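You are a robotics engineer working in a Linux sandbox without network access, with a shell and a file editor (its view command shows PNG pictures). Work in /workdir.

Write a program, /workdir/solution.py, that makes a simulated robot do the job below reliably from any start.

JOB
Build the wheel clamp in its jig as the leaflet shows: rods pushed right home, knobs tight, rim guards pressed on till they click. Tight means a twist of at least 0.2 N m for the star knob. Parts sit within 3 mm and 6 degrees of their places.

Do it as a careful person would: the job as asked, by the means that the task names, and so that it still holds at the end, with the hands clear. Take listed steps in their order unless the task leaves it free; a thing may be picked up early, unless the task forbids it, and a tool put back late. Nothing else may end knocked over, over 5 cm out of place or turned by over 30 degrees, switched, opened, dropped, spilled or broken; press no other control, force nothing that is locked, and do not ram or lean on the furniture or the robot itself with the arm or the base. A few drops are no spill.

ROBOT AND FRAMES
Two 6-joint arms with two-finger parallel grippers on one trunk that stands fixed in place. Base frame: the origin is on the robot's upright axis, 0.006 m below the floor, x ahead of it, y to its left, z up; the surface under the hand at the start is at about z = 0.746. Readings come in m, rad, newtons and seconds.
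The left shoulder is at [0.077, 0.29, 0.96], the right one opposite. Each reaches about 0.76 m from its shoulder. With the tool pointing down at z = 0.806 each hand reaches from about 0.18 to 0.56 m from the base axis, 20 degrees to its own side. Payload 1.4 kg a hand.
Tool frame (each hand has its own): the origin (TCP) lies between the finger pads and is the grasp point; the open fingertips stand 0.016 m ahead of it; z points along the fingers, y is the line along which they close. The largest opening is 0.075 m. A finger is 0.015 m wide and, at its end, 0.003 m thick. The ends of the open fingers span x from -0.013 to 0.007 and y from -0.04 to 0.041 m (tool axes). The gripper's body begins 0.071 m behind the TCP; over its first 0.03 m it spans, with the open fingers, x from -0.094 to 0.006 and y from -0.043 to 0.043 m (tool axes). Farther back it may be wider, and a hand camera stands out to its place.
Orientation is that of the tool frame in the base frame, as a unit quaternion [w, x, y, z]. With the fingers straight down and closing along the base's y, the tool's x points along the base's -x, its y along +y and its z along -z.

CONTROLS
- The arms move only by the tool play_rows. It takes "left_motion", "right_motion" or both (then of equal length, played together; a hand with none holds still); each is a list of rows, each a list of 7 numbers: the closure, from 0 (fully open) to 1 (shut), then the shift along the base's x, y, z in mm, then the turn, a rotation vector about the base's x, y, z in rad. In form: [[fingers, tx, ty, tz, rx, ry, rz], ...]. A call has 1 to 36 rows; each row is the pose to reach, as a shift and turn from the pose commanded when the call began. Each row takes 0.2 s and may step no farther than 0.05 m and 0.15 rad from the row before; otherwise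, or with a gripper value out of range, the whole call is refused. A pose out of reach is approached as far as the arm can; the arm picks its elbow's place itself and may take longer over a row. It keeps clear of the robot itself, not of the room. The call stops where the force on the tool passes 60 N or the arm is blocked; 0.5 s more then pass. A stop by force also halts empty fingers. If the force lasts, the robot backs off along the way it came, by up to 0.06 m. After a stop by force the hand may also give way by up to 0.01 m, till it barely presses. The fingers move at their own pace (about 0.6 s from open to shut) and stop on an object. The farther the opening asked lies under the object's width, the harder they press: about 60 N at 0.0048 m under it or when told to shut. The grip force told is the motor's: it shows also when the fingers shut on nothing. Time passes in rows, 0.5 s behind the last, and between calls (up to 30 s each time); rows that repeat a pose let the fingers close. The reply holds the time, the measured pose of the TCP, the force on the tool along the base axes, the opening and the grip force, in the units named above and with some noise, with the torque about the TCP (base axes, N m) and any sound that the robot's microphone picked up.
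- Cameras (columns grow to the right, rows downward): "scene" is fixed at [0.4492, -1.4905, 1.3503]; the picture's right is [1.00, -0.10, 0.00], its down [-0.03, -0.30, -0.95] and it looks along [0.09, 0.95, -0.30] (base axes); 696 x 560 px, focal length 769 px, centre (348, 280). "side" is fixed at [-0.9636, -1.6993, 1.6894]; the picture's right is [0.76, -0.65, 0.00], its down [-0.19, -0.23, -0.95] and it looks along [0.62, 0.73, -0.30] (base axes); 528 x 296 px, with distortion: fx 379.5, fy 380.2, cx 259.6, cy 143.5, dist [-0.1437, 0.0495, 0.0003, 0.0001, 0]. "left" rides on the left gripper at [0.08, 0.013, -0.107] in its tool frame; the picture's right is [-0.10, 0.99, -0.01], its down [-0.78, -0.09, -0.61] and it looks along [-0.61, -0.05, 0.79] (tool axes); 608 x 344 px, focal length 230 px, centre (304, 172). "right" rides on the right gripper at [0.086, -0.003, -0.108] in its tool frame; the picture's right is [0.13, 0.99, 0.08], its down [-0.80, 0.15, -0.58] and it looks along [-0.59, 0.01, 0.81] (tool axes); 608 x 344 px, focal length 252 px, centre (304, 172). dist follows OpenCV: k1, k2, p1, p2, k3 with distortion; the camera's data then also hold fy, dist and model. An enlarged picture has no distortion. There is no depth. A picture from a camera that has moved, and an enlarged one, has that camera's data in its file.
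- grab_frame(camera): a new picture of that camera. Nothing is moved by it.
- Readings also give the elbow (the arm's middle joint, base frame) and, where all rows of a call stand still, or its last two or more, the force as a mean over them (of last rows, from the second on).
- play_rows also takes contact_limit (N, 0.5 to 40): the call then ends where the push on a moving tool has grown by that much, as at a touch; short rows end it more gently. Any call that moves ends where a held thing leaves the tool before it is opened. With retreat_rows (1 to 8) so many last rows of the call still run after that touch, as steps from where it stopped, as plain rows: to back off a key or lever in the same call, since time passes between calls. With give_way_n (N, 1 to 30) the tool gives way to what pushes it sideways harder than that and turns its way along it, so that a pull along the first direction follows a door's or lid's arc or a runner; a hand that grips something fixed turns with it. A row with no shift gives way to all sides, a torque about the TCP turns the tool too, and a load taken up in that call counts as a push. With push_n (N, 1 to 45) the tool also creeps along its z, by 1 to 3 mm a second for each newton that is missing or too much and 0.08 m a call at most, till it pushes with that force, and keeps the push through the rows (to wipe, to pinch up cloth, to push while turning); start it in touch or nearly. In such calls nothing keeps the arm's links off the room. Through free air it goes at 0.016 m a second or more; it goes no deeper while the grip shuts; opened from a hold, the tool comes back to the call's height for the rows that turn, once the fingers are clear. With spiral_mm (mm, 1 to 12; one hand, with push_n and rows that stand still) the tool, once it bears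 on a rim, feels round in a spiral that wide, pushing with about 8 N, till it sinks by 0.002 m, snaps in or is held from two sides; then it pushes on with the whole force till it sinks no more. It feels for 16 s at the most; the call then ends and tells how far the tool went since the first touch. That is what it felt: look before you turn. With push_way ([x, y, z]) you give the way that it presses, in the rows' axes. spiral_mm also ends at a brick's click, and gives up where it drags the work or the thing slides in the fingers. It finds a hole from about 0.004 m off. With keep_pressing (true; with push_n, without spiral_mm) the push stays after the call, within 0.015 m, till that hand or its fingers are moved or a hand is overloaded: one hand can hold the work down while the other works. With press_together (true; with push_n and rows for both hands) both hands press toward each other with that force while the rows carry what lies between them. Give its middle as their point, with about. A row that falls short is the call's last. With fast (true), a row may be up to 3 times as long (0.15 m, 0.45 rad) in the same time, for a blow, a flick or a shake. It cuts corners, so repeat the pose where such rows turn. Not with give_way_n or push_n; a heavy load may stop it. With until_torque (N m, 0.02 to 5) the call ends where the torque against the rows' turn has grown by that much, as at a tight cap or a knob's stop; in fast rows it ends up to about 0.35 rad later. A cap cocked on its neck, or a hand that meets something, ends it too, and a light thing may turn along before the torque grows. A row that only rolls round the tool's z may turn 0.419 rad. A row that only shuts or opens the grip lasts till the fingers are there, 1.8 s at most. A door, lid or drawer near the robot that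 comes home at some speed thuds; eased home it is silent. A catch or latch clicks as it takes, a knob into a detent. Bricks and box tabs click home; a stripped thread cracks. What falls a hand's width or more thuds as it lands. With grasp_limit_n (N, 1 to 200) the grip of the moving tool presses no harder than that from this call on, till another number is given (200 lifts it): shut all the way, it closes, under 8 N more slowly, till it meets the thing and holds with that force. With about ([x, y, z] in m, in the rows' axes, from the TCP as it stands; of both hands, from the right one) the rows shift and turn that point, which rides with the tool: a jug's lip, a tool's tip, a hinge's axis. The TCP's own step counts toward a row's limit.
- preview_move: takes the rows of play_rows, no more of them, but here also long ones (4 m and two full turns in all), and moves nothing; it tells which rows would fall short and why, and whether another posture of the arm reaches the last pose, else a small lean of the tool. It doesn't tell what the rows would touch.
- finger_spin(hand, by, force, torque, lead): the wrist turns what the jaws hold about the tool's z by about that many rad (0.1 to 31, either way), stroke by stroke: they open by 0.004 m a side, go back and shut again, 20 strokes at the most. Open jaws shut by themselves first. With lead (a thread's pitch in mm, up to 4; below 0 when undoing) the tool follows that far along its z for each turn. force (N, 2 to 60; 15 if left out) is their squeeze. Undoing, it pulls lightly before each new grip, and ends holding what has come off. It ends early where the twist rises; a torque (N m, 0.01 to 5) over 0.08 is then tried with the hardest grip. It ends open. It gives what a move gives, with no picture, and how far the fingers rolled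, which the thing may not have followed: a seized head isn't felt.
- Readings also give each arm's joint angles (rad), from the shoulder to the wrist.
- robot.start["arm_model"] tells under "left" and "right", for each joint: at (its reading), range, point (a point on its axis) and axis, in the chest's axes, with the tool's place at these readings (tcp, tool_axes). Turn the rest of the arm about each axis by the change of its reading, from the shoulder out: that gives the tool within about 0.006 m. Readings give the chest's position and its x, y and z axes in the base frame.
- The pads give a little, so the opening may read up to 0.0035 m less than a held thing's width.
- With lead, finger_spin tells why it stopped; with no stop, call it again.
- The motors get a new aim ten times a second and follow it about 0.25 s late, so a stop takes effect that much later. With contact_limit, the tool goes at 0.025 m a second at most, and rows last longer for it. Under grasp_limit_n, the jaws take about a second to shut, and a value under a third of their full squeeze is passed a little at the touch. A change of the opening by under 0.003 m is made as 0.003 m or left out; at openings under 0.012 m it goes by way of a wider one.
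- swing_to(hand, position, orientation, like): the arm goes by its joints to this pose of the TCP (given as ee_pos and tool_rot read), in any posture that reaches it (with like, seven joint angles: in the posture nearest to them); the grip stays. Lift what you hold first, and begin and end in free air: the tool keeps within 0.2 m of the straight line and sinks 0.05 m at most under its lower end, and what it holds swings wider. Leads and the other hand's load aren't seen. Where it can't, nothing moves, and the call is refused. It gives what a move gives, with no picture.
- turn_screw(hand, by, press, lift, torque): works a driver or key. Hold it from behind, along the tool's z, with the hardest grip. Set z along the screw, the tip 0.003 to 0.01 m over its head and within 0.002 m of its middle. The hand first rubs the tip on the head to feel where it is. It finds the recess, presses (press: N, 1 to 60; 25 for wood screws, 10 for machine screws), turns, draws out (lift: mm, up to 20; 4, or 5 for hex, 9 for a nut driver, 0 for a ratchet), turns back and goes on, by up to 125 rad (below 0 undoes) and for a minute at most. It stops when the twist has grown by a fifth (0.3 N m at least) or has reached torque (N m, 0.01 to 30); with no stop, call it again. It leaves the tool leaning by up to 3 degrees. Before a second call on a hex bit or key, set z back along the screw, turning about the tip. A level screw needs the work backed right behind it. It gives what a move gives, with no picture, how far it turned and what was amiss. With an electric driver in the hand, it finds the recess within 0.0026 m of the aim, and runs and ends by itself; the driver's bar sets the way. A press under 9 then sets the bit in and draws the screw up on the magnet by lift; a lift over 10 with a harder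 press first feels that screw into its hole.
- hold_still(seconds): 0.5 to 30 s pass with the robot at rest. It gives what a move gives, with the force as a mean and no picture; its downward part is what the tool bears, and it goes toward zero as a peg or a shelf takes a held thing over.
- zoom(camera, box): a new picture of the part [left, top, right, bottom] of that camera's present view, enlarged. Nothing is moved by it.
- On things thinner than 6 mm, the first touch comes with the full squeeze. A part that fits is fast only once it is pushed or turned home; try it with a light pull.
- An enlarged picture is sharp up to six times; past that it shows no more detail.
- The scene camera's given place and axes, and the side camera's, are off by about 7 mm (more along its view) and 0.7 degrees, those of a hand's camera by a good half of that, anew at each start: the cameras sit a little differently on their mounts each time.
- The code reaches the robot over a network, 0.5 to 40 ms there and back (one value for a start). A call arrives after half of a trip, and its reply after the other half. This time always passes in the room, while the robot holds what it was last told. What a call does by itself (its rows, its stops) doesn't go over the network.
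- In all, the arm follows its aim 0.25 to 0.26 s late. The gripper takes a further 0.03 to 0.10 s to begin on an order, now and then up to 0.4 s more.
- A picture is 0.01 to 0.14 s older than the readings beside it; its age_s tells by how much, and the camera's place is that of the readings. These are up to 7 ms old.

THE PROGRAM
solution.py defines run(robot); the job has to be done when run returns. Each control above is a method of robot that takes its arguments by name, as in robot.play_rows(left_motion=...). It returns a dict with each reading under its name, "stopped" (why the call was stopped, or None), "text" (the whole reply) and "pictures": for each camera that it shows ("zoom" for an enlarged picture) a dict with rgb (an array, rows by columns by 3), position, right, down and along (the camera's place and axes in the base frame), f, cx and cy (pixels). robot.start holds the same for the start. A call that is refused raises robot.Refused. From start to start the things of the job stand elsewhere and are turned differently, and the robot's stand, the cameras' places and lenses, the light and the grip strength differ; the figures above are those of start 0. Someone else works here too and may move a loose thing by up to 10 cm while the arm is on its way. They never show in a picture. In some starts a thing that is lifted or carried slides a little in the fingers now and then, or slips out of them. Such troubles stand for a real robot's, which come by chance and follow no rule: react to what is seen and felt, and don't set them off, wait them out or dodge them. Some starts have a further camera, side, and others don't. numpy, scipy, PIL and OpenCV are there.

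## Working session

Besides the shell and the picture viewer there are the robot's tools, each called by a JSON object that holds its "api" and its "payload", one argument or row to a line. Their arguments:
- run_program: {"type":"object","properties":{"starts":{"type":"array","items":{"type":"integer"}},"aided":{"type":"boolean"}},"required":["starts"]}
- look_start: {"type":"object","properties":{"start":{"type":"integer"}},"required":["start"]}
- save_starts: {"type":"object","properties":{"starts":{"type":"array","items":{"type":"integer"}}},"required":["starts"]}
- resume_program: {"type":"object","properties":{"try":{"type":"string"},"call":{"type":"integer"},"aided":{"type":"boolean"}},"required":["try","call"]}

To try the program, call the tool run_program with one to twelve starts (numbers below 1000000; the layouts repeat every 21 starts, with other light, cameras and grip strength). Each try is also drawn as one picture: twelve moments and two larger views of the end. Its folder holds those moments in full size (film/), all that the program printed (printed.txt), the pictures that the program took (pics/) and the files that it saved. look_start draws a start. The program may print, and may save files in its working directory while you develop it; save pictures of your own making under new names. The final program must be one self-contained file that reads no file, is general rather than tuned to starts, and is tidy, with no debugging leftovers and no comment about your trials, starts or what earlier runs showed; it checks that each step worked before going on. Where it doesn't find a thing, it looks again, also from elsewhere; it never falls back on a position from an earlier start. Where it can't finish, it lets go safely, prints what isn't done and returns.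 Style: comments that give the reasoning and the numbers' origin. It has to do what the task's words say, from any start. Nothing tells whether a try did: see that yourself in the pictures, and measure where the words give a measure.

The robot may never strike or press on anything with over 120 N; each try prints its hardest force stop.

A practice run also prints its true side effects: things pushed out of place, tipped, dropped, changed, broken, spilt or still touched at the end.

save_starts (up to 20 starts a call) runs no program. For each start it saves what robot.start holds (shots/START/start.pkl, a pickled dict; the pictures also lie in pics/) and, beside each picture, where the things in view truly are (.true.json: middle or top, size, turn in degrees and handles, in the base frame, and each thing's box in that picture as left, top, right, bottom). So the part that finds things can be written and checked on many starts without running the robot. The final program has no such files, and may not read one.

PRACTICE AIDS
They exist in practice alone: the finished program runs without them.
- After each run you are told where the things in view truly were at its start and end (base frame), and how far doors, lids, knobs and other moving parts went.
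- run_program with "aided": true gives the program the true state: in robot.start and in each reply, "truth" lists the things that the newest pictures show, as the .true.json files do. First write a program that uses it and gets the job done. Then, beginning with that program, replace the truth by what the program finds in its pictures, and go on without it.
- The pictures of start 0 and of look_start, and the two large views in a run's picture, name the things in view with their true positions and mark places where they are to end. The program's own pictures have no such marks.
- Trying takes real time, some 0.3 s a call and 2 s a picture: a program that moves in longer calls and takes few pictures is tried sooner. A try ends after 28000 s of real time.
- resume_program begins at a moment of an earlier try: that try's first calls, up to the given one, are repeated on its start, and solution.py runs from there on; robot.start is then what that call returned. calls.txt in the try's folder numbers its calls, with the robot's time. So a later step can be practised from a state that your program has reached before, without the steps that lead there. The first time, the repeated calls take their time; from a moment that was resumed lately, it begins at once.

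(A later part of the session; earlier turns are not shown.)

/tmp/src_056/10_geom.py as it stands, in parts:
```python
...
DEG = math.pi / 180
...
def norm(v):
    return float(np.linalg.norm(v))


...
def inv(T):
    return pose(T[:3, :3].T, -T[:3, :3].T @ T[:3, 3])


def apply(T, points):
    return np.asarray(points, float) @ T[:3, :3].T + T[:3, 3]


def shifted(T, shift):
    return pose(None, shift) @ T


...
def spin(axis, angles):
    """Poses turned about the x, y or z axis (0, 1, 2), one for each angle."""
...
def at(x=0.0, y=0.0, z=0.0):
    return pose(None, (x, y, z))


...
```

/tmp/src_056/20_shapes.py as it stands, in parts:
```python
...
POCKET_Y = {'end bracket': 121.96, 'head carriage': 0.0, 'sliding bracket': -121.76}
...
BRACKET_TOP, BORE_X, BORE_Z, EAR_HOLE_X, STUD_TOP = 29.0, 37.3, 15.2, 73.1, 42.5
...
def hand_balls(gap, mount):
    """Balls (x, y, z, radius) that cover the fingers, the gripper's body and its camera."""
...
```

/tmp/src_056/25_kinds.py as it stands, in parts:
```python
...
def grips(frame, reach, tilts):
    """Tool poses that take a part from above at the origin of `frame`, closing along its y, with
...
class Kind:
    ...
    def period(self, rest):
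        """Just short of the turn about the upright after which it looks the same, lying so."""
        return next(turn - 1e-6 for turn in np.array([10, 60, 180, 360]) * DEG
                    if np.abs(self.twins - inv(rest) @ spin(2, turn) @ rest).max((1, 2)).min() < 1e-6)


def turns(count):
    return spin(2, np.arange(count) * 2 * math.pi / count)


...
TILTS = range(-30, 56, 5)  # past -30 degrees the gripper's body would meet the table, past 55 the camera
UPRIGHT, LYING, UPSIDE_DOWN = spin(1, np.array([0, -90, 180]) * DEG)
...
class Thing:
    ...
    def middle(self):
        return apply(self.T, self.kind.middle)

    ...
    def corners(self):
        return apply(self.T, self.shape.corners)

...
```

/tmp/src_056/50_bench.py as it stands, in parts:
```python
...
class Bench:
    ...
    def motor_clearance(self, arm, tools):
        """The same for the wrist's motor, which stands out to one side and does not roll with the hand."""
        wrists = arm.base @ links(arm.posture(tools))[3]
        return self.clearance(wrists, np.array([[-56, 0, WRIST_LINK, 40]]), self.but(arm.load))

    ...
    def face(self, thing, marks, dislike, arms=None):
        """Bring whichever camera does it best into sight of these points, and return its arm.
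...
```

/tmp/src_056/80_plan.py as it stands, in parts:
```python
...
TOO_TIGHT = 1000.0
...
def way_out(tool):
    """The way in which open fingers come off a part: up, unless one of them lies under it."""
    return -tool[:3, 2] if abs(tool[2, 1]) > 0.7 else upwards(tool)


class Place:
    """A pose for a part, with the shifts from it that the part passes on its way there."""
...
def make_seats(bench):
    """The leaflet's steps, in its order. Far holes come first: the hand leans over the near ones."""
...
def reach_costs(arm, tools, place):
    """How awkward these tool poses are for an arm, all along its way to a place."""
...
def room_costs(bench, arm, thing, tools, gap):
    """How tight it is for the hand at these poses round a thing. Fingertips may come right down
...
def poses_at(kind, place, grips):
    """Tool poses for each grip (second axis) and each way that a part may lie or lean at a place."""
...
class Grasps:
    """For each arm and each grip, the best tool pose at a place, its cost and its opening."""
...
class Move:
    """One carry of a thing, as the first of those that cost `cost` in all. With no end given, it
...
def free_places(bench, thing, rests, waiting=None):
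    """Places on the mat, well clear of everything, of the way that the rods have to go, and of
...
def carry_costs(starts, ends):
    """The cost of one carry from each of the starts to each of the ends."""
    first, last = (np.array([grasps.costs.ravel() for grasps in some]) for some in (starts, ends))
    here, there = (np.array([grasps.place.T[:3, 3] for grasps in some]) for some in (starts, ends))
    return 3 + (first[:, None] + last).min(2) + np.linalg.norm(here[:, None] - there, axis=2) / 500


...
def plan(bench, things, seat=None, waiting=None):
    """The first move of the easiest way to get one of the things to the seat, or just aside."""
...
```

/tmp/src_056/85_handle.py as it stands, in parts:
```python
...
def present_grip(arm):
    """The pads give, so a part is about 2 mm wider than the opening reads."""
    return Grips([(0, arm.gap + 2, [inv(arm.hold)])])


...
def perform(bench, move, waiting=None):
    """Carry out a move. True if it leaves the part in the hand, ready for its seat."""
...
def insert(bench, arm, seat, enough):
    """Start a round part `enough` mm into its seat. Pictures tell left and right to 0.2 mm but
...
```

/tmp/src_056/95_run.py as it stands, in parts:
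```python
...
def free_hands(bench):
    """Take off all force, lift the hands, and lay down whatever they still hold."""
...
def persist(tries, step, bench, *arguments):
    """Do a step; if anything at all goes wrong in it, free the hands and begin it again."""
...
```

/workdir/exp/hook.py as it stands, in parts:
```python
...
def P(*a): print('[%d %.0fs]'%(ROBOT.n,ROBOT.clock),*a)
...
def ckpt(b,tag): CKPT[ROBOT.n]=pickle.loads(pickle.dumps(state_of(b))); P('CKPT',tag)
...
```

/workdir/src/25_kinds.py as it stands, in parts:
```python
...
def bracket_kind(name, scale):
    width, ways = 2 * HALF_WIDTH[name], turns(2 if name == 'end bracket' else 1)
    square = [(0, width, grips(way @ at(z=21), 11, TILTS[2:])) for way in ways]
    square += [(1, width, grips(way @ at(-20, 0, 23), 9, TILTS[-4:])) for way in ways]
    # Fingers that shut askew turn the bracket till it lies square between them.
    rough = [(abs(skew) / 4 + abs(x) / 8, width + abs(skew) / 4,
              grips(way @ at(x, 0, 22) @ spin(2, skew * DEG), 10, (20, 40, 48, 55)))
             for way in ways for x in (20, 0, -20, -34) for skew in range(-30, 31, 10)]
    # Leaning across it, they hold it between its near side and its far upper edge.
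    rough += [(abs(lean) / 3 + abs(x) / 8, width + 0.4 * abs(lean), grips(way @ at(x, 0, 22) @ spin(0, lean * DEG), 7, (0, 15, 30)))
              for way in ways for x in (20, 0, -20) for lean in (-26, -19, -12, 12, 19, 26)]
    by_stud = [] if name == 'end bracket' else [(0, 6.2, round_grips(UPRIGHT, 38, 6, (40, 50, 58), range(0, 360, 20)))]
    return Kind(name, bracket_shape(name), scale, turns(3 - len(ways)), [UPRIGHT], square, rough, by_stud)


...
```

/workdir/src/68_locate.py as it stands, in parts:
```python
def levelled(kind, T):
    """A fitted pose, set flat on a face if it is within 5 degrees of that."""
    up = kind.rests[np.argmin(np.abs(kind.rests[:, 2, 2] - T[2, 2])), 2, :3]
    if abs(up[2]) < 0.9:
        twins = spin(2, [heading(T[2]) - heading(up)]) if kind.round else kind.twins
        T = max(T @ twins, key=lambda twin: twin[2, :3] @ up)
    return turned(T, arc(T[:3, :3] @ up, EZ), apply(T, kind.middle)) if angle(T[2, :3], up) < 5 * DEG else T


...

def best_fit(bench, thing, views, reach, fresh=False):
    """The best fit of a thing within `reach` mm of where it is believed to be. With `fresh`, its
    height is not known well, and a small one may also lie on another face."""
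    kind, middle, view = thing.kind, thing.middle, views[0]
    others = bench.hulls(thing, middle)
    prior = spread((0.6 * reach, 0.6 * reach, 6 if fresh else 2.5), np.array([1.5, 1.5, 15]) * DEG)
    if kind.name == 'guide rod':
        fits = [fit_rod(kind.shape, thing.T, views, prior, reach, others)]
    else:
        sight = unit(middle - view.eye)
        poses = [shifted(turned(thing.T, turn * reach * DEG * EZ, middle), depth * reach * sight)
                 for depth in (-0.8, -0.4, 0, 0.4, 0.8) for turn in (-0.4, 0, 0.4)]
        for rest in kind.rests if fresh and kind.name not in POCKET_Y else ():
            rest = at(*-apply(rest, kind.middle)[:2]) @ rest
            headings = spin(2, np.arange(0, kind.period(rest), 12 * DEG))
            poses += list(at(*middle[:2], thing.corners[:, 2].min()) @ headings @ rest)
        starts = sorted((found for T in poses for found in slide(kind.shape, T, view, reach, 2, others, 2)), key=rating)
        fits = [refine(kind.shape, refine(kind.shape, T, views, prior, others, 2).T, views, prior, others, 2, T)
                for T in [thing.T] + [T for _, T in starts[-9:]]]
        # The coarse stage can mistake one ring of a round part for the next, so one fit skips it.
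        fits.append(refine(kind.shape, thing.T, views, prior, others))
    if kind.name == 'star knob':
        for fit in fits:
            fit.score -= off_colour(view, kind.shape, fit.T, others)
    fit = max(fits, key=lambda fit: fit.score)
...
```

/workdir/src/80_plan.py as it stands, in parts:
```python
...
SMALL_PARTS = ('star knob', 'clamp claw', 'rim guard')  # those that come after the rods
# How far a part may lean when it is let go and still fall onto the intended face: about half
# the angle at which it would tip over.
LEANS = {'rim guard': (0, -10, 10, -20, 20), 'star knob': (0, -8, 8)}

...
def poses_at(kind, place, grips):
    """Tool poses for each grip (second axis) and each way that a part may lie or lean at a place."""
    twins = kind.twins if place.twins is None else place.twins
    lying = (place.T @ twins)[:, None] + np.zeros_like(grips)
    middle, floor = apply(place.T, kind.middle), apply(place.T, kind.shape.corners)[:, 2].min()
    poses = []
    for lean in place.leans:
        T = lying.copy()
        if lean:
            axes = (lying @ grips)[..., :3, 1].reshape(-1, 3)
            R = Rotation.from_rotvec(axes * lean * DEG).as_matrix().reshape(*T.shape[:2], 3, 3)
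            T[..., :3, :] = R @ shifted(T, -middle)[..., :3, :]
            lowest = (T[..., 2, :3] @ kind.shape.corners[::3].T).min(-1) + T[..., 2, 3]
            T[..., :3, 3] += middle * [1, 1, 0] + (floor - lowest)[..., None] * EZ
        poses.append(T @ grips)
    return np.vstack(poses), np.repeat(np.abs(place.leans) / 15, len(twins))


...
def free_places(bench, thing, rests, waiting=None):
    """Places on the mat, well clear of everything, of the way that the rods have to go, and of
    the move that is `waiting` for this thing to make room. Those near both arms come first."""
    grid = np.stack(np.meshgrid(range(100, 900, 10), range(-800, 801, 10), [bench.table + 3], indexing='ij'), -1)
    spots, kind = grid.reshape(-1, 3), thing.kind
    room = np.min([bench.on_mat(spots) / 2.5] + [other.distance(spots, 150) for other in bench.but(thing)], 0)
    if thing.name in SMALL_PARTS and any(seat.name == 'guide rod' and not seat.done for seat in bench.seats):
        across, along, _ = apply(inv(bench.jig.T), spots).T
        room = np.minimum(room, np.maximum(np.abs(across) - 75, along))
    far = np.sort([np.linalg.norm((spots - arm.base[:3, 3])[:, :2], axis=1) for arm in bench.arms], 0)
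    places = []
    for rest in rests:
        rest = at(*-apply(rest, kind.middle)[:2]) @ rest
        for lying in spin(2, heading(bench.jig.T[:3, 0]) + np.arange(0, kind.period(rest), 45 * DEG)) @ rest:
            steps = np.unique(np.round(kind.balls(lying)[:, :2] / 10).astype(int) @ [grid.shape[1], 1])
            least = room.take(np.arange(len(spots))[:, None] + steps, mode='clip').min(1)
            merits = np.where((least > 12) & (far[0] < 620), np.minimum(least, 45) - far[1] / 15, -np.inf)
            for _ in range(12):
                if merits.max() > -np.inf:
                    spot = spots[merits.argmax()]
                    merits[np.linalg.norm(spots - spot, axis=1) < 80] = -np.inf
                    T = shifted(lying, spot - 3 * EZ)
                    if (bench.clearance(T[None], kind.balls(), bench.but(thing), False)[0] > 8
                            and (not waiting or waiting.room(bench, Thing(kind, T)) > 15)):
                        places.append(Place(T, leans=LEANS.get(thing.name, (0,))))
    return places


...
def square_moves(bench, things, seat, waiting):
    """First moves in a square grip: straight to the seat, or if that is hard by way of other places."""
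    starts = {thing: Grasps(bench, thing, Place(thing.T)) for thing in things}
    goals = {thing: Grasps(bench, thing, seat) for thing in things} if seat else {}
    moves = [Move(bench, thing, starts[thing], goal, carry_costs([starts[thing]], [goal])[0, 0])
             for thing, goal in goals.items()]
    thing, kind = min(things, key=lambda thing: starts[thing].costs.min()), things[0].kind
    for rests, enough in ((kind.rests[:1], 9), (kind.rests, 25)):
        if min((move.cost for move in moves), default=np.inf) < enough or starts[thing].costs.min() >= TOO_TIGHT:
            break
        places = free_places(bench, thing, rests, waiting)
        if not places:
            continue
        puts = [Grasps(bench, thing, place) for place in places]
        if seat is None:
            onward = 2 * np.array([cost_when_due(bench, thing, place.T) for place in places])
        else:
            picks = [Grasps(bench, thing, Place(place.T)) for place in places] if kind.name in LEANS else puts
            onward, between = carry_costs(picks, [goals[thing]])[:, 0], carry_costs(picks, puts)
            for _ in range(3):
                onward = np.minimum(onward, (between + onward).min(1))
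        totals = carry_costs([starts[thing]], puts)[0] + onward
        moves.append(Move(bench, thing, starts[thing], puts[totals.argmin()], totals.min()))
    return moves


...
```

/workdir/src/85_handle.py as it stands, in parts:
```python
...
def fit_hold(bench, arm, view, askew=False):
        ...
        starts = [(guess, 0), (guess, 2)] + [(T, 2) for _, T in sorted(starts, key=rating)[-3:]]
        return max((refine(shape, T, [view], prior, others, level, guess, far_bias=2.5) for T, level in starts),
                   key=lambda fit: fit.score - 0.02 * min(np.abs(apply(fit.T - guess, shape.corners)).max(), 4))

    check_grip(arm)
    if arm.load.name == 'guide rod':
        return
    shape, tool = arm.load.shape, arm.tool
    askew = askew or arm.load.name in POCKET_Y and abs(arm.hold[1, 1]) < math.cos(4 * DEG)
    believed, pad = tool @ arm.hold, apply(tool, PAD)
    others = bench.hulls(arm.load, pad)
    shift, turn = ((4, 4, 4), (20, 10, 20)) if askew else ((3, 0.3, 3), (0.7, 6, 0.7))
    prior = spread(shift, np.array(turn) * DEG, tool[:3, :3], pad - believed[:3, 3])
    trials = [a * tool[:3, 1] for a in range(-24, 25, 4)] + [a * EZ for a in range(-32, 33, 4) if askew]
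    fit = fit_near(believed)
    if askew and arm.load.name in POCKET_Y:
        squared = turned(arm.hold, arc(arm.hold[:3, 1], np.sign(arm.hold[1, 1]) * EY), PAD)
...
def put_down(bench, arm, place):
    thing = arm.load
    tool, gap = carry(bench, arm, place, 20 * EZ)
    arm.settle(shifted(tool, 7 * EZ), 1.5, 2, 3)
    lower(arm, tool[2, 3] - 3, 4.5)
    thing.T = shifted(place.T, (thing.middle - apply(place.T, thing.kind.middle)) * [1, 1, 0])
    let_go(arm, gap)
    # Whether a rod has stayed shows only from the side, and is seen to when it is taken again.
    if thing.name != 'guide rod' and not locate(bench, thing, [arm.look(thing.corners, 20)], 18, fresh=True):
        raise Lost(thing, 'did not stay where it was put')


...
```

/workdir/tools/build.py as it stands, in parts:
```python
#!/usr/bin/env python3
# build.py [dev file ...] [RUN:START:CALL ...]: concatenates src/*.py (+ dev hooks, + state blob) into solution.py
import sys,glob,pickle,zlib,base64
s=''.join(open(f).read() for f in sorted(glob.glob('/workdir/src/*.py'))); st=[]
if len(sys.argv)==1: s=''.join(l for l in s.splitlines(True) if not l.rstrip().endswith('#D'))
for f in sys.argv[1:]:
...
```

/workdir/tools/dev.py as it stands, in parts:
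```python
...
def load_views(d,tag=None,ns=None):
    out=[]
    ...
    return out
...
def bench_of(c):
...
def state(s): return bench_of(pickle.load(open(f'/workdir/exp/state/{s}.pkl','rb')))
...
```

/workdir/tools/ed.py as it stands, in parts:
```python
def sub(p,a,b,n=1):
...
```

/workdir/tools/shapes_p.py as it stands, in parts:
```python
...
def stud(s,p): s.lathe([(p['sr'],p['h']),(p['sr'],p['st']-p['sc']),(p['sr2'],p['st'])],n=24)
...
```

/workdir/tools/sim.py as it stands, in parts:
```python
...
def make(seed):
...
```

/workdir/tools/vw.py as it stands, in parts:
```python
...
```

```bash
cd /workdir && python3 - <<'E'
import sys; sys.path.insert(0,'tools')
from ed import *
sub('25_','''    # Fingers that shut askew turn''','''    # After a fall it may lie on a long side, or on its top if that has no stud. It is then held
    # by its upper two fifths, beside the stud, so that it can be set down on a lower edge.
    fallen = spin(0, np.array([90, -90, 180] if name == 'end bracket' else [90]) * DEG) @ at(z=-BRACKET_TOP / 2)
    for rest, way in itertools.product(fallen, turns(2)):
        thick, tall = np.round(np.abs(rest[1:3, 1:3]) @ [width, BRACKET_TOP], 1)
        square.append((2, thick, grips(inv(rest) @ way @ at(12, 0, 0.3 * tall), 0.2 * tall, TILTS[2::2])))
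    # Fingers that shut askew turn''')
sub('25_','turns(3 - len(ways)), [UPRIGHT], square','turns(3 - len(ways)), [UPRIGHT, *fallen], square')
sub('80_','''            axes = (lying @ grips)[..., :3, 1].reshape(-1, 3)
            R = Rotation.from_rotvec(axes * lean * DEG)''','''            # A bracket leans about its length, a small part about the line from pad to pad.
            axes = lying[..., :3, 0] if kind.name in POCKET_Y else (lying @ grips)[..., :3, 1]
            R = Rotation.from_rotvec(axes.reshape(-1, 3) * lean * DEG)''')
sub('80_','''    places = []
    for rest in rests:''','''    places, leans = [], LEANS.get(thing.name, (0,))
    if thing.name in POCKET_Y and thing.T[2, 2] > 0.5:
        rests, leans = rests[:1], (0,)  # a bracket that is upright is kept so
    for rest in rests:''')
sub('80_','Place(T, leans=LEANS.get(thing.name, (0,)))','Place(T, leans=leans)')
sub('80_','if kind.name in LEANS else puts','if any(places[0].leans) else puts')
sub('80_','''# How far a part may lean when it is let go and still fall onto the intended face: about half
# the angle at which it would tip over.
LEANS = {'rim guard': (0, -10, 10, -20, 20), 'star knob': (0, -8, 8)}''','''# How far a part may lean when it is let go and still fall onto the intended face: half to three
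# quarters of the angle at which it would tip over.
LEANS = {'rim guard': (0, -10, 10, -20, 20), 'star knob': (0, -8, 8), **dict.fromkeys(POCKET_Y, (0, -30, 30))}''')
sub('85_','and abs(arm.hold[1, 1]) < math.cos(4 * DEG)','and 0.5 < abs(arm.hold[1, 1]) < math.cos(4 * DEG)')
sub('85_','''    thing.T = shifted(place.T, (thing.middle - apply(place.T, thing.kind.middle)) * [1, 1, 0])''','''    # A bracket that is set down on its edge falls 13 mm towards the hand.
    ends_at = thing.middle + 15 * way_out(arm.tool)
    thing.T = shifted(place.T, (ends_at - apply(place.T, thing.kind.middle)) * [1, 1, 0])''')
sub('68_','''    up = kind.rests[np.argmin(np.abs(kind.rests[:, 2, 2] - T[2, 2])), 2, :3]''','''    up = min(kind.rests[:, 2, :3], key=lambda up: abs(up[2] - T[2, 2]) - 0.01 * up @ T[2, :3])''')
sub('68_','''        for rest in kind.rests if fresh and kind.name not in POCKET_Y else ():
            rest = at(*-apply(rest, kind.middle)[:2]) @ rest
            headings = spin(2, np.arange(0, kind.period(rest), 12 * DEG))
            poses += list(at(*middle[:2], thing.corners[:, 2].min()) @ headings @ rest)
''','''        poses += ways_to_lie(thing) if fresh else []
''')
sub('68_','height is not known well, and a small one may also lie on another face.','height is not known well, and it may also lie on another face.')
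sub('68_','''def best_fit(''','''def ways_to_lie(thing):
    """Other poses that a thing may have on its spot. A bracket can only have rolled over."""
    def foot(T):
        return np.r_[apply(T, kind.middle)[:2], apply(T, kind.shape.corners)[:, 2].min()]

    kind = thing.kind
    if kind.name in POCKET_Y:
        poses = thing.T @ spin(0, np.array([90, 180, 270]) * DEG)
    else:
        poses = np.vstack([spin(2, np.arange(0, kind.period(rest), 12 * DEG)) @ rest for rest in kind.rests])
    return [shifted(T, foot(thing.T) - foot(T)) for T in poses]


def best_fit(''')
E
cat > /tmp/simfall.py <<'E'
import sys; sys.path.insert(0,'/workdir/tools')
import sim; from sim import *
for seed in [int(a) for a in sys.argv[1:] if a[0]!='-']:
    OUT.clear(); t0=time.time(); b=make(seed); res='ok'; rng=np.random.default_rng(seed)
    t=[t for t in b.things if t.name==list(POCKET_Y)[seed%3]][0]
    k=rng.integers(3) if t.name=='end bracket' else rng.choice([0,2]); t.T=ways_to_lie(t)[k]
    try:
        for seat in b.seats[:seed%3+1]: OUT.append('|'); persist(8,build_in,b,seat)
    except Exception as e:
        res='FAIL'
        if not isinstance(e,Trouble): traceback.print_exc()
    print(seed,t.name,k,res,'%.0fs/%.0fs'%(time.time()-t0,b.arms[0].robot.t),' '.join(OUT)[:500],flush=True)
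E
timeout 550 python3 /tmp/simfall.py 0 1 2 3 4 5 6 7 8 9 10 11 12 13 14 15 16 17 19
```

```text
0 end bracket 2 FAIL 133s/232s | brL1040+[624. 337.] brL1034+[400. 280.] !T<the end bracket cannot be put down as it is held> brL1034+[440. 280.] !T<the end bracket cannot be put down as it is held> brL1034+[550. 460.] !T<the end bracket cannot be put down as it is held> brL1034+[560. 380.] !T<the end bracket cannot be put down as it is held> brL1034+[480. 310.] !T<the end bracket cannot be put down as it is held> brL1042+[550. 370.] brL1036+[560. 380.] !T<the end bracket cannot be put down as it is held> brL1042+[550. 370.] 
1 head carriage 0 ok 3s/105s | brL10+ brL4 | caL14+ caL3
2 sliding bracket 2 ok 8s/213s | brL5~ brL24+ brR12+ brL9 | caL8 | brL15+ !T<the sliding bracket cannot be put down as it is held> brL15+ brL4
3 end bracket 2 FAIL 32s/192s | brL23+ !T<the end bracket cannot be put down as it is held> brL20+ !T<the end bracket cannot be put down as it is held> brL18+ !T<the end bracket cannot be put down as it is held> brL16+ !T<the end bracket cannot be put down as it is held> brL16+ !T<the end bracket cannot be put down as it is held> brL16+ !T<the end bracket cannot be put down as it is held> brL16+ !T<the end bracket cannot be put down as it is held> brL16+ !T<the end bracket cannot be put down as it is held>
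4 head carriage 2 ok 4s/87s | brL3 | caL14+ !T<the head carriage cannot be put down as it is held> caL14+ caL4
5 sliding bracket 2 ok 6s/151s | brL9+ brL3 | caL3 | brL17+ !T<the sliding bracket cannot be put down as it is held> brL15+ brL4
6 end bracket 1 FAIL 39s/219s | brL31+[541. 393.] brL18+ !T<the end bracket cannot be put down as it is held> brL18+ !T<the end bracket cannot be put down as it is held> brL19+ !T<the end bracket cannot be put down as it is held> brL19+ !T<the end bracket cannot be put down as it is held> brL19+ !T<the end bracket cannot be put down as it is held> brL19+ !T<the end bracket cannot be put down as it is held> brL20+ !T<the end bracket cannot be put down as it is held> brL20+ !T<the end bracket cannot be put down as it is held>
7 head carriage 2 ok 5s/88s | brL3 | caL15+ !T<the head carriage cannot be put down as it is held> caL15+ !hit end bracket -10@put_down>let_go>shift caL4 !hit head carriage -2@grasp>travel !hit end bracket -12@grasp>travel
8 sliding bracket 2 ok 6s/123s | brL11 | caL3 | brL14+ !T<the sliding bracket cannot be put down as it is held> brL14+ brL4
9 end bracket 1 FAIL 45s/208s | brL29+[620. 384.] brL16+ !T<the end bracket cannot be put down as it is held> brL16+ !T<the end bracket cannot be put down as it is held> brL16+ !T<the end bracket cannot be put down as it is held> brL16+ !T<the end bracket cannot be put down as it is held> brL16+ !T<the end bracket cannot be put down as it is held> brL16+ !T<the end bracket cannot be put down as it is held> brL16+ !T<the end bracket cannot be put down as it is held> brL16+ !T<the end bracket cannot be put down as it is held>
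10 head carriage 2 ok 5s/91s | brL3 | caL13+ !T<the head carriage cannot be put down as it is held> caL13+ caL3
11 sliding bracket 0 ok 9s/154s | brL4~ brL4 | caL7 | brL24+ brL16+ brR5
12 end bracket 1 FAIL 45s/198s | brL27+[344. 506.] brL16+ !T<the end bracket cannot be put down as it is held> brL16+ !T<the end bracket cannot be put down as it is held> brL16+ !T<the end bracket cannot be put down as it is held> brL16+ !T<the end bracket cannot be put down as it is held> brL16+ !T<the end bracket cannot be put down as it is held> brL15+ !T<the end bracket cannot be put down as it is held> brL16+ !T<the end bracket cannot be put down as it is held> brL15+ !T<the end bracket cannot be put down as it is held>
13 head carriage 2 ok 4s/91s | brL8 | caL13+ !T<the head carriage cannot be put down as it is held> caL13+ caL3
14 sliding bracket 0 ok 3s/95s | brL3 | caL3 | brL16+ brL5
15 end bracket 2 FAIL 42s/203s | brL22+ brL17+ !T<the end bracket cannot be put down as it is held> brL17+ !T<the end bracket cannot be put down as it is held> brL17+ !T<the end bracket cannot be put down as it is held> brL17+ !T<the end bracket cannot be put down as it is held> brL17+ !T<the end bracket cannot be put down as it is held> brL17+ !T<the end bracket cannot be put down as it is held> brL17+ !T<the end bracket cannot be put down as it is held> brL17+ !T<the end bracket cannot be put down as it is held>
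16 head carriage 2 ok 5s/94s | brL6 | caL15+ !T<the head carriage cannot be put down as it is held> caL15+ caL5
17 sliding bracket 2 ok 7s/149s | brL7+ brL3 | caL4 | brL18+ !T<the sliding bracket cannot be put down as it is held> brL18+ brL7
19 head carriage 2 ok 5s/102s | brL4 | caL14+ !T<the head carriage cannot be put down as it is held> caL14+ caR4
```

```bash
cd /workdir && cat src/50_bench.py | sed -n 1,110p; cat > /tmp/d.py <<'E'
import sys; sys.path.insert(0,'/workdir/tools')
from dev import *
b=state(4); b.unseen=0
for name in POCKET_Y:
  for k in ((0,1) if name=='end bracket' else (0,)):
    t0=[t for t in b.things if t.name==name][0]; T0=t0.T; t0.T=ways_to_lie(t0)[k]
    m=plan(b,[t0],[s for s in b.seats if s.name==name][0]); print(name,m.cost,m.put[:3,3]-[0,0,b.table],m.put[:3,1],m.put[:3,2])
    for gap in (30,36,43,50):
        B=hand_balls(gap*b.scale,m.arm.mount); z=apply(m.put,B[:,:3])[:,2]-B[:,3]-b.table; f=B[:,2]>-55
        print('  ',gap,z[f].min(),B[f][z[f].argmin()],z[~f].min(),B[~f][z[~f].argmin()],b.motor_clearance(m.arm,m.put[None]))
    t0.T=T0
E
python3 /tmp/d.py
```

```text
# ---------------------------------------------------------------------------------------------
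# The bench: what stands where, and how a hand gets about without touching it.
# ---------------------------------------------------------------------------------------------

ROOMY = 21.0  # mm of clearance beyond which more is of no use
UNSEEN = 90.0  # the tallest loose part, a claw, stands under this height even on a plate
SIGHT = 18 * DEG  # the middle of the camera's free sight, from the tool's z towards the fingers


class Bench:
    def __init__(self, robot):
        self.arms = [Arm(robot, 'right'), Arm(robot, 'left')]
        self.scale = 1.0
        self.kinds = make_kinds(self.scale)
        self.things, self.seats = [], []
        self.mishaps = []  # tool poses in which something went wrong, or that could not be got to
        self.jig = None
        self.table = 746.0  # as the task gives it, till it is measured
        self.border = None  # of the mat, as lines
        self.unseen = UNSEEN  # the height up to which unknown things may stand on the bench

    def on_mat(self, points):
        """How far points lie inside the mat's border."""
        return -(points[..., :2] @ self.border[:, :2].T + self.border[:, 2]).max(-1)

    def but(self, thing):
        return [other for other in self.things if other is not thing]

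    def hulls(self, without=None, near=None):
        """The solids that may hide something; with `near`, only those within 200 mm of it."""
        return [hull.moved(thing.T) for thing in self.but(without)
                if near is None or thing.distance(near[None], 0)[0] < 200
                for hull in thing.shape.hulls]

    def clearance(self, tools, balls, things, table=True):
        """For each tool pose, the least distance of the balls that ride on it from the things."""
        centres = (tools[:, :3].transpose(1, 0, 2).reshape(-1, 4)
                   @ np.vstack([balls[:, :3].T, np.ones(len(balls))])).reshape(3, -1)
        radii = np.tile(balls[:, 3], len(tools))
        lows, highs = centres - radii - ROOMY, centres + radii + ROOMY
        free = ROOMY + np.minimum(lows[2] - self.table - self.unseen, 0) * table
        least, most = lows.min(1, initial=np.inf), highs.max(1, initial=-np.inf)
        for thing in things:
            low, high = thing.box
            if (least < high).all() and (most > low).all():
                near = np.flatnonzero((lows[2] < high[2]) & (lows[1] < high[1]) & (highs[1] > low[1])
                                      & (lows[0] < high[0]) & (highs[0] > low[0]))
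                gaps = thing.distance(centres[:, near].T, ROOMY + radii[near]) - radii[near]
                free[near] = np.minimum(free[near], gaps)
        return free.reshape(len(tools), len(balls)).min(1)

    def motor_clearance(self, arm, tools):
        """The same for the wrist's motor, which stands out to one side and does not roll with the hand."""
        wrists = arm.base @ links(arm.posture(tools))[3]
        return self.clearance(wrists, np.array([[-56, 0, WRIST_LINK, 40]]), self.but(arm.load))

    def mishap_costs(self, tools):
        """A cost for poses that are like one in which a step went wrong, so that it is tried otherwise."""
        costs = np.zeros(tools.shape[:-2])
        for T in self.mishaps:
            near = np.linalg.norm((tools - T)[..., :3, 3] / (30, 30, 80), axis=-1) < 1
            costs += 3 * (near & (np.abs(tools - T)[..., :3, :3].max((-1, -2)) < 12 * DEG))
        return costs

    def other(self, arm):
        return self.arms[arm is self.arms[0]]

    def apart(self, arm, q):
        """For each posture, how far the arm stays from the other one."""
        other = self.other(arm).skeleton(self.other(arm).q)
        return np.linalg.norm(arm.skeleton(q)[:, :, None] - other, axis=3).min((1, 2)) - 2 * 65

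    def leeway(self, arm, tools):
        """For each tool pose, how far the hand as it is now, and its load, stay from everything."""
        balls = hand_balls(max(arm.gap, arm.opening), arm.mount)
        if arm.load:
            balls = np.vstack([balls, arm.load.kind.balls(arm.hold)])
        return np.minimum(self.clearance(tools, balls, self.but(arm.load)), self.motor_clearance(arm, tools))

    def route(self, arm, T):
        """Joint readings that take the tool to T, or as near as it gets: up, across and down, as
        low as is safe."""
        first, last = arm.posture(arm.aim), in_range(arm.joints(T)[0], 0)
        ends = arm.true_pose(arm.base @ links([first, last])[6])
        best = (-math.inf, None)
        for height in self.table + np.array([0, 60, 90, 120, 150, 180, 220, 270]):
            for drawn_in in (0, 0.15, 0.35):
                over = ends.copy()
                over[:, 2, 3] = np.maximum(over[:, 2, 3], height)
                over[:, :2, 3] += drawn_in * (arm.base[:2, 3] - over[:, :2, 3])
                stops = [first, *in_range(arm.joints(over)[0], 0.03), last]
                path = np.vstack([np.linspace(a, b, 2 + int(np.abs(b - a).max() / 0.025))
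                                  for a, b in zip(stops, stops[1:])])
                tools = arm.true_pose(arm.base @ links(path)[6])
                free = np.min([self.leeway(arm, tools), self.apart(arm, path), arm.own_room(path) + 8], 0)
                gone = np.cumsum(np.r_[0, np.linalg.norm(np.diff(tools[:, :3, 3], axis=0), axis=1)])
                # The ends may be tight; away from them the path has to gain room, up to 18 mm.
                needed = np.minimum(np.minimum(free[0] + gone / 5, free[-1] + (gone[-1] - gone) / 5) - 2, 18)
                spare = (free - needed).min()
                if spare >= 0:
                    return path
                if spare > best[0] and free.min() > min(free[0], free[-1], 6) - 3:
                    best = (spare, path)
        if best[1] is None:
            self.mishaps += [T, T]
            raise Trouble(f'no free way for the {arm.side} hand')
        return best[1]

end bracket 14.4798113070122 [548.2  378.5   32.73] [-0.05  0.5  -0.87] [ 0.42 -0.78 -0.47]
   30 7.7434888826991255 [ 6.5  18.27 15.    1.  ] 14.471246636566889 [  4.  40. -64.  13.] [21.]
   36 5.023731392884429 [ 6.5  21.41 15.    1.  ] 14.471246636566889 [  4.  40. -64.  13.] [21.]
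   43 1.8506809881006347 [ 6.5  25.08 15.    1.  ] 14.471246636566889 [  4.  40. -64.  13.] [21.]
   50 -1.322369416683273 [ 6.5  28.74 15.    1.  ] 12.591210578937535 [  4.    42.17 -64.    13.  ] [21.]
end bracket 27.651264171642445 [521.65 433.32  33.32] [-0.05  0.5   0.87] [ 0.26  0.84 -0.47]
   30 8.342231078833947 [  6.5  -18.27  15.     1.  ] 15.06998883270171 [  4. -40. -64.  13.] [21.]
   36 5.6224735890192505 [  6.5  -21.41  15.     1.  ] 15.06998883270171 [  4. -40. -64.  13.] [21.]
   43 2.4494231842354566 [  6.5  -25.08  15.     1.  ] 15.06998883270171 [  4. -40. -64.  13.] [21.]
   50 -0.7236272205484511 [  6.5  -28.74  15.     1.  ] 13.189952775072356 [  4.   -42.17 -64.    13.  ] [21.]
head carriage 14.723408795117283 [344.2  294.39  37.79] [0.32 0.39 0.87] [ 0.68  0.55 -0.49]
   30 13.020711398072535 [  6.5  -18.27  15.     1.  ] 21.320051917805813 [  4. -40. -64.  13.] [21.]
   36 10.300953908257839 [  6.5  -21.41  15.     1.  ] 21.320051917805813 [  4. -40. -64.  13.] [21.]
   43 7.1279035034740446 [  6.5  -25.08  15.     1.  ] 21.320051917805813 [  4. -40. -64.  13.] [21.]
   50 3.9548530986902506 [  6.5  -28.74  15.     1.  ] 19.440015860176345 [  4.   -42.17 -64.    13.  ] [21.]
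sliding bracket 20.27652216108002 [490.52 433.02  32.49] [-0.39  0.32 -0.87] [ 0.77 -0.41 -0.49]
   30 7.713257208274854 [ 6.5  18.27 15.    1.  ] 16.01259772800813 [  4.  40. -64.  13.] [21.]
   36 4.993499718460157 [ 6.5  21.41 15.    1.  ] 16.01259772800813 [  4.  40. -64.  13.] [21.]
   43 1.820449313676363 [ 6.5  25.08 15.    1.  ] 16.01259772800813 [  4.  40. -64.  13.] [21.]
   50 -1.3526010911074309 [ 6.5  28.74 15.    1.  ] 14.132561670378664 [  4.    42.17 -64.    13.  ] [21.]
```

```bash
cd /workdir && cat > /tmp/d.py <<'E'
import sys; sys.path.insert(0,'/workdir/tools')
import sim; from sim import *
b=make(4); t=[t for t in b.things if t.name=='head carriage'][0]; t.T=ways_to_lie(t)[2]
m=plan(b,[t],b.seats[1]); print(m.cost,m.place.leans,m.place.T,m.put,m.pick,m.gap,sep='\n')
try: perform(b,m)
except Trouble: traceback.print_exc()
a=m.arm; print(a.gap,a.hold,inv(m.pick)@t.origin.T)
tools,_=poses_at(t.kind,m.place,present_grip(a).poses); print(reach_costs(a,tools,m.place).T, room_costs(b,a,t,tools[:,0],a.gap+9))
E
python3 /tmp/d.py
```

```text
14.494697097373606
(0, -30, 30)
[[  0.63  -0.77   0.   420.  ]
 [  0.77   0.63   0.   360.  ]
 [  0.     0.     1.   749.08]
 [  0.     0.     0.     1.  ]]
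[[ -0.63  -0.39   0.67 411.18]
 [ -0.77   0.32  -0.55 384.85]
 [ -0.    -0.87  -0.5  786.37]
 [  0.     0.     0.     1.  ]]
[[ -0.93   0.38   0.   352.73]
 [  0.38   0.93   0.   386.4 ]
 [  0.     0.    -1.   797.36]
 [  0.     0.     0.     1.  ]]
44.35821923158383
32.35821923158383 [[ 1.    0.   -0.   13.61]
 [ 0.   -0.   -1.   15.18]
 [-0.    1.   -0.   22.  ]
 [ 0.    0.    0.    1.  ]] [[ 1.    0.   -0.   13.61]
 [ 0.   -0.   -1.   15.18]
 [-0.    1.   -0.   22.  ]
 [ 0.    0.    0.    1.  ]]
[[ inf  inf  inf 2.95  inf  inf]] [inf inf inf inf inf inf]Traceback (most recent call last):
  File "/tmp/d.py", line 5, in <module>
    try: perform(b,m)
         ~~~~~~~^^^^^
  File "/workdir/src/85_handle.py", line 202, in perform
    put_down(bench, arm, move.place or easiest_place(bench, arm, waiting))
    ~~~~~~~~^^^^^^^^^^^^^^^^^^^^^^^^^^^^^^^^^^^^^^^^^^^^^^^^^^^^^^^^^^^^^^
  File "/workdir/src/85_handle.py", line 157, in put_down
    tool, gap = carry(bench, arm, place, 20 * EZ)
                ~~~~~^^^^^^^^^^^^^^^^^^^^^^^^^^^^
  File "/workdir/src/85_handle.py", line 137, in carry
    bench.travel(arm, shifted(way_to_hold(bench, arm, place)[0], shift))
                              ~~~~~~~~~~~^^^^^^^^^^^^^^^^^^^
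  File "/workdir/src/85_handle.py", line 130, in way_to_hold
    raise Trouble(f'the {arm.load.name} cannot be put down as it is held')
dev.Trouble: the head carriage cannot be put down as it is held
```

```bash
cd /workdir && python3 - <<'E'
import sys; sys.path.insert(0,'tools')
from ed import *
sub('80_','kind.shape.corners[::3].T','kind.shape.corners.T')
E
timeout 550 python3 /tmp/simfall.py 0 1 2 3 4 5 6 7 8 9 10 11 12 13 14 15 16 17 19
```

```text
0 end bracket 2 ok 3s/43s | brL17+ brL4
1 head carriage 0 ok 3s/105s | brL10+ brL4 | caL14+ caL3
2 sliding bracket 2 ok 6s/193s | brL5~ brL24+ brR12+ brL9 | caL8 | brL15+ brL4
3 end bracket 2 ok 4s/72s | brL21+ brL7+ brL3
4 head carriage 2 ok 2s/66s | brL3 | caL14+ caL4
5 sliding bracket 2 ok 3s/128s | brL9+ brL3 | caL3 | brL17+ brL4
6 end bracket 1 ok 12s/72s | brL27+[541. 393.] brL15+ brL4
7 head carriage 2 ok 2s/70s | brL3 | caL15+ !own -3@put_down>let_go>shift caL4 !own -3@grasp>travel
8 sliding bracket 2 ok 3s/104s | brL11 | caL3 | brL14+ brL4
9 end bracket 1 ok 14s/74s | brL26+[620. 384.] brL14+ brL3
10 head carriage 2 ok 2s/68s | brL3 | caL13+ caL3
11 sliding bracket 0 ok 8s/154s | brL4~ brL4 | caL7 | brL24+ brL16+ brR5
12 end bracket 1 ok 14s/65s | brL24+ brL14+ brL3
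13 head carriage 2 ok 2s/68s | brL8 | caL13+ caL3
14 sliding bracket 0 ok 2s/95s | brL3 | caL3 | brL16+ brL5
15 end bracket 2 ok 3s/55s | brL14+ brL3
16 head carriage 2 ok 2s/73s | brL6 | caL15+ caL5
17 sliding bracket 2 ok 4s/128s | brL7+ brL3 | caL4 | brL18+ brL7
19 head carriage 2 ok 2s/81s | brL4 | caL14+ caR4
```

```bash
cd /workdir && cat > /tmp/faces.py <<'E'
import sys; sys.path.insert(0,'/workdir/tools')
import dev; from dev import *
dev.P=lambda *a:None; dev.terr=lambda t:0
R={}
for d in sorted(glob.glob('/workdir/runs/049_*')+glob.glob('/workdir/runs/05[12]_*')+glob.glob('/workdir/runs/045_*')):
    C=pickle.load(open(d+'/ckpt.pkl','rb')); n0=min(C); b=bench_of(C[n0])
    log=pickle.load(open(d+'/log.pkl','rb')); ns=[L['n'] for L in log if L['n']<=n0 and any(f[0] in POCKET_Y for f in L['fits'])]
    for v in load_views(d,ns=ns):
        name,T=v.log['fits'][-1]; t=[t for t in b.things if t.name==name][0]
        if norm((t.T-T)[:3,3])>12: continue
        v.arm=b.arms[v.arm=='left']; T0=t.T
        f=best_fit(b,t,[v],18,True)
        # wrong faces alone, and recovery from a wrong belief
        wrong=[];back=[]
        for W in ways_to_lie(t):
            t.T=W; wrong.append(best_fit(b,t,[v],18).score); back.append(best_fit(b,t,[v],18,True).T[2,2]>.9); t.T=T0
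        R.setdefault(name,[]).append((f.score,f.T[2,2],*wrong,sum(back)))
        if f.T[2,2]<.9 or f.score-max(wrong)<.12 or sum(back)<3: print(d[-12:],v.n,name,np.round(R[name][-1],2))
for k,r in R.items(): r=np.array(r); print(k,len(r),r.mean(0),r.min(0),r.max(0))
E
timeout 570 python3 /tmp/faces.py
```

```text
/045_start22 101 head carriage [ 0.68 -1.    0.34  0.69  0.34  0.  ]
/045_start23 101 head carriage [ 0.75 -1.    0.43  0.76  0.4   0.  ]
/045_start27 101 head carriage [ 0.75 -1.    0.39  0.75  0.28  0.  ]
/045_start29 99 sliding bracket [0.7  1.   0.38 0.62 0.4  3.  ]
/045_start29 101 head carriage [ 0.66 -1.    0.38  0.69  0.39  0.  ]
/045_start31 102 head carriage [ 0.7  -1.    0.36  0.74  0.34  0.  ]
/045_start32 101 head carriage [ 0.73 -1.    0.4   0.73  0.33  0.  ]
/045_start34 102 head carriage [ 0.72 -1.    0.37  0.72  0.29  0.  ]
/045_start35 100 sliding bracket [0.59 1.   0.3  0.52 0.28 3.  ]
/045_start35 102 head carriage [ 0.81 -1.    0.32  0.81  0.31  0.  ]
/045_start35 115 end bracket [0.5  1.   0.34 0.39 0.32 3.  ]
/049_start20 99 sliding bracket [0.67 1.   0.42 0.61 0.4  3.  ]
/049_start20 101 head carriage [0.64 1.   0.37 0.67 0.35 0.  ]
/049_start43 98 sliding bracket [0.63 1.   0.4  0.53 0.32 3.  ]
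/049_start43 100 head carriage [ 0.71 -1.    0.3   0.72  0.32  0.  ]
/049_start44 101 head carriage [ 0.73 -1.    0.38  0.75  0.38  0.  ]
/049_start48 102 head carriage [ 0.72 -1.    0.38  0.72  0.27  0.  ]
/049_start52 101 head carriage [ 0.62 -1.    0.32  0.62  0.29  0.  ]
/049_start55 99 sliding bracket [0.69 1.   0.37 0.68 0.34 3.  ]
/049_start55 101 head carriage [ 0.78 -1.    0.4   0.78  0.4   0.  ]
/051_start42 101 head carriage [ 0.82 -1.    0.42  0.82  0.42  0.  ]
/051_start45 101 head carriage [ 0.69 -1.    0.38  0.7   0.28  0.  ]
/051_start46 101 sliding bracket [0.67 1.   0.42 0.6  0.43 3.  ]
/051_start46 103 head carriage [ 0.77 -1.    0.36  0.77  0.3   0.  ]
/051_start47 101 head carriage [ 0.85 -1.    0.29  0.86  0.38  0.  ]
/051_start49 99 sliding bracket [0.71 1.   0.36 0.65 0.42 3.  ]
/051_start49 101 head carriage [ 0.79 -1.    0.42  0.8   0.23  0.  ]
/051_start50 99 sliding bracket [0.66 1.   0.36 0.58 0.36 3.  ]
/051_start50 101 head carriage [ 0.66 -0.99  0.4   0.67  0.41  0.  ]
/051_start51 101 head carriage [ 0.79 -1.    0.39  0.79  0.39  0.  ]
/051_start53 101 head carriage [ 0.74 -1.    0.39  0.74  0.31  0.  ]
/052_start54 99 sliding bracket [0.62 1.   0.37 0.58 0.38 3.  ]
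/052_start54 101 head carriage [ 0.73 -1.    0.36  0.74  0.35  0.  ]
/052_start56 101 head carriage [ 0.8  -1.    0.36  0.8   0.28  0.  ]
/052_start57 101 head carriage [ 0.6  -0.99  0.36  0.61  0.37  0.  ]
/052_start58 101 head carriage [ 0.83 -1.    0.43  0.83  0.42  0.  ]
/052_start59 99 sliding bracket [0.71 1.   0.5  0.7  0.49 3.  ]
/052_start59 101 head carriage [ 0.76 -1.    0.36  0.76  0.37  0.  ]
/052_start60 100 head carriage [ 0.77 -1.    0.28  0.77  0.29  0.  ]
/052_start61 102 head carriage [ 0.8  -1.    0.41  0.8   0.41  0.  ]
/052_start70 101 head carriage [ 0.77 -1.    0.4   0.81  0.24  0.  ]
sliding bracket 30 [0.65 1.   0.36 0.48 0.34 3.  ] [0.59 1.   0.26 0.32 0.27 3.  ] [0.72 1.   0.5  0.7  0.49 3.  ]
head carriage 30 [ 0.74 -0.93  0.37  0.75  0.34  0.  ] [ 0.6  -1.    0.28  0.61  0.23  0.  ] [0.85 1.   0.43 0.86 0.42 0.  ]
end bracket 30 [0.57 1.   0.33 0.38 0.34 3.  ] [0.5  1.   0.24 0.33 0.26 3.  ] [0.63 1.   0.4  0.44 0.41 3.  ]
```

```bash
cd /workdir && python3 - <<'E'
import sys; sys.path.insert(0,'tools')
from ed import *
sub('68_','''        poses = thing.T @ spin(0, np.array([90, 180, 270]) * DEG)
''','''        poses = [T for T in thing.T @ spin(0, np.array([90, 180, 270]) * DEG)
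                 if np.abs(kind.rests[:, 2, 2] - T[2, 2]).min() < 0.5]
''')
E
sed -i 's/or sum(back)<3/or not all(back)/; s/,\*wrong,sum(back))/,max(wrong),all(back))/' /tmp/faces.py; timeout 570 python3 /tmp/faces.py
cat > exp/tip.py <<'E'
@dev_run
def run(robot):
    b=Bench(robot); persist(3,calibrate,b); persist(3,take_stock,b); b.seats=make_seats(b); ckpt(b,'stock')
    rng=np.random.default_rng(int(abs(robot.start['left_ee_pos'][0])*1e4))
    for seat in b.seats[:3]:
        t=[t for t in b.things if t.name==seat.name][0]
        for _ in range(3):
            m=plan(b,[t])
            if m.place is None or m.drags: perform(b,m); continue
            T=t.T; t.T=T@spin(0,90*DEG); k=1+rng.integers(2 if t.name=='end bracket' else 1); places=free_places(b,t,t.kind.rests[k:k+1]); t.T=T
            for p in places: p.leans=(-20,20) if t.name=='head carriage' else (-30,30)
            s=Grasps(b,t,Place(t.T)); puts=[Grasps(b,t,p) for p in places]; c=carry_costs([s],puts)[0]
            P('TIP OVER',t.name,k,c.min())
            if c.min()<TOO_TIGHT:
                try: perform(b,Move(b,t,s,puts[c.argmin()],c.min()))
                except Trouble as e: P('TROUBLE tip',e); free_hands(b)
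                if t.T[2,2]>.9 and not t.lost: continue
            break
        P('NOW',t.T[2]); t.lost=True
        persist(4,build_in,b,seat)
E
python3 tools/build.py exp/hook.py exp/tip.py
```

```text
/045_start35 115 end bracket [0.5  1.   0.39 1.  ]
sliding bracket 30 [0.65 1.   0.37 1.  ] [0.59 1.   0.27 1.  ] [0.72 1.   0.5  1.  ]
head carriage 30 [0.63 1.   0.38 1.  ] [0.53 1.   0.29 1.  ] [0.71 1.   0.43 1.  ]
end bracket 30 [0.57 1.   0.39 1.  ] [0.5  1.   0.34 1.  ] [0.63 1.   0.44 1.  ]
3176 lines
```

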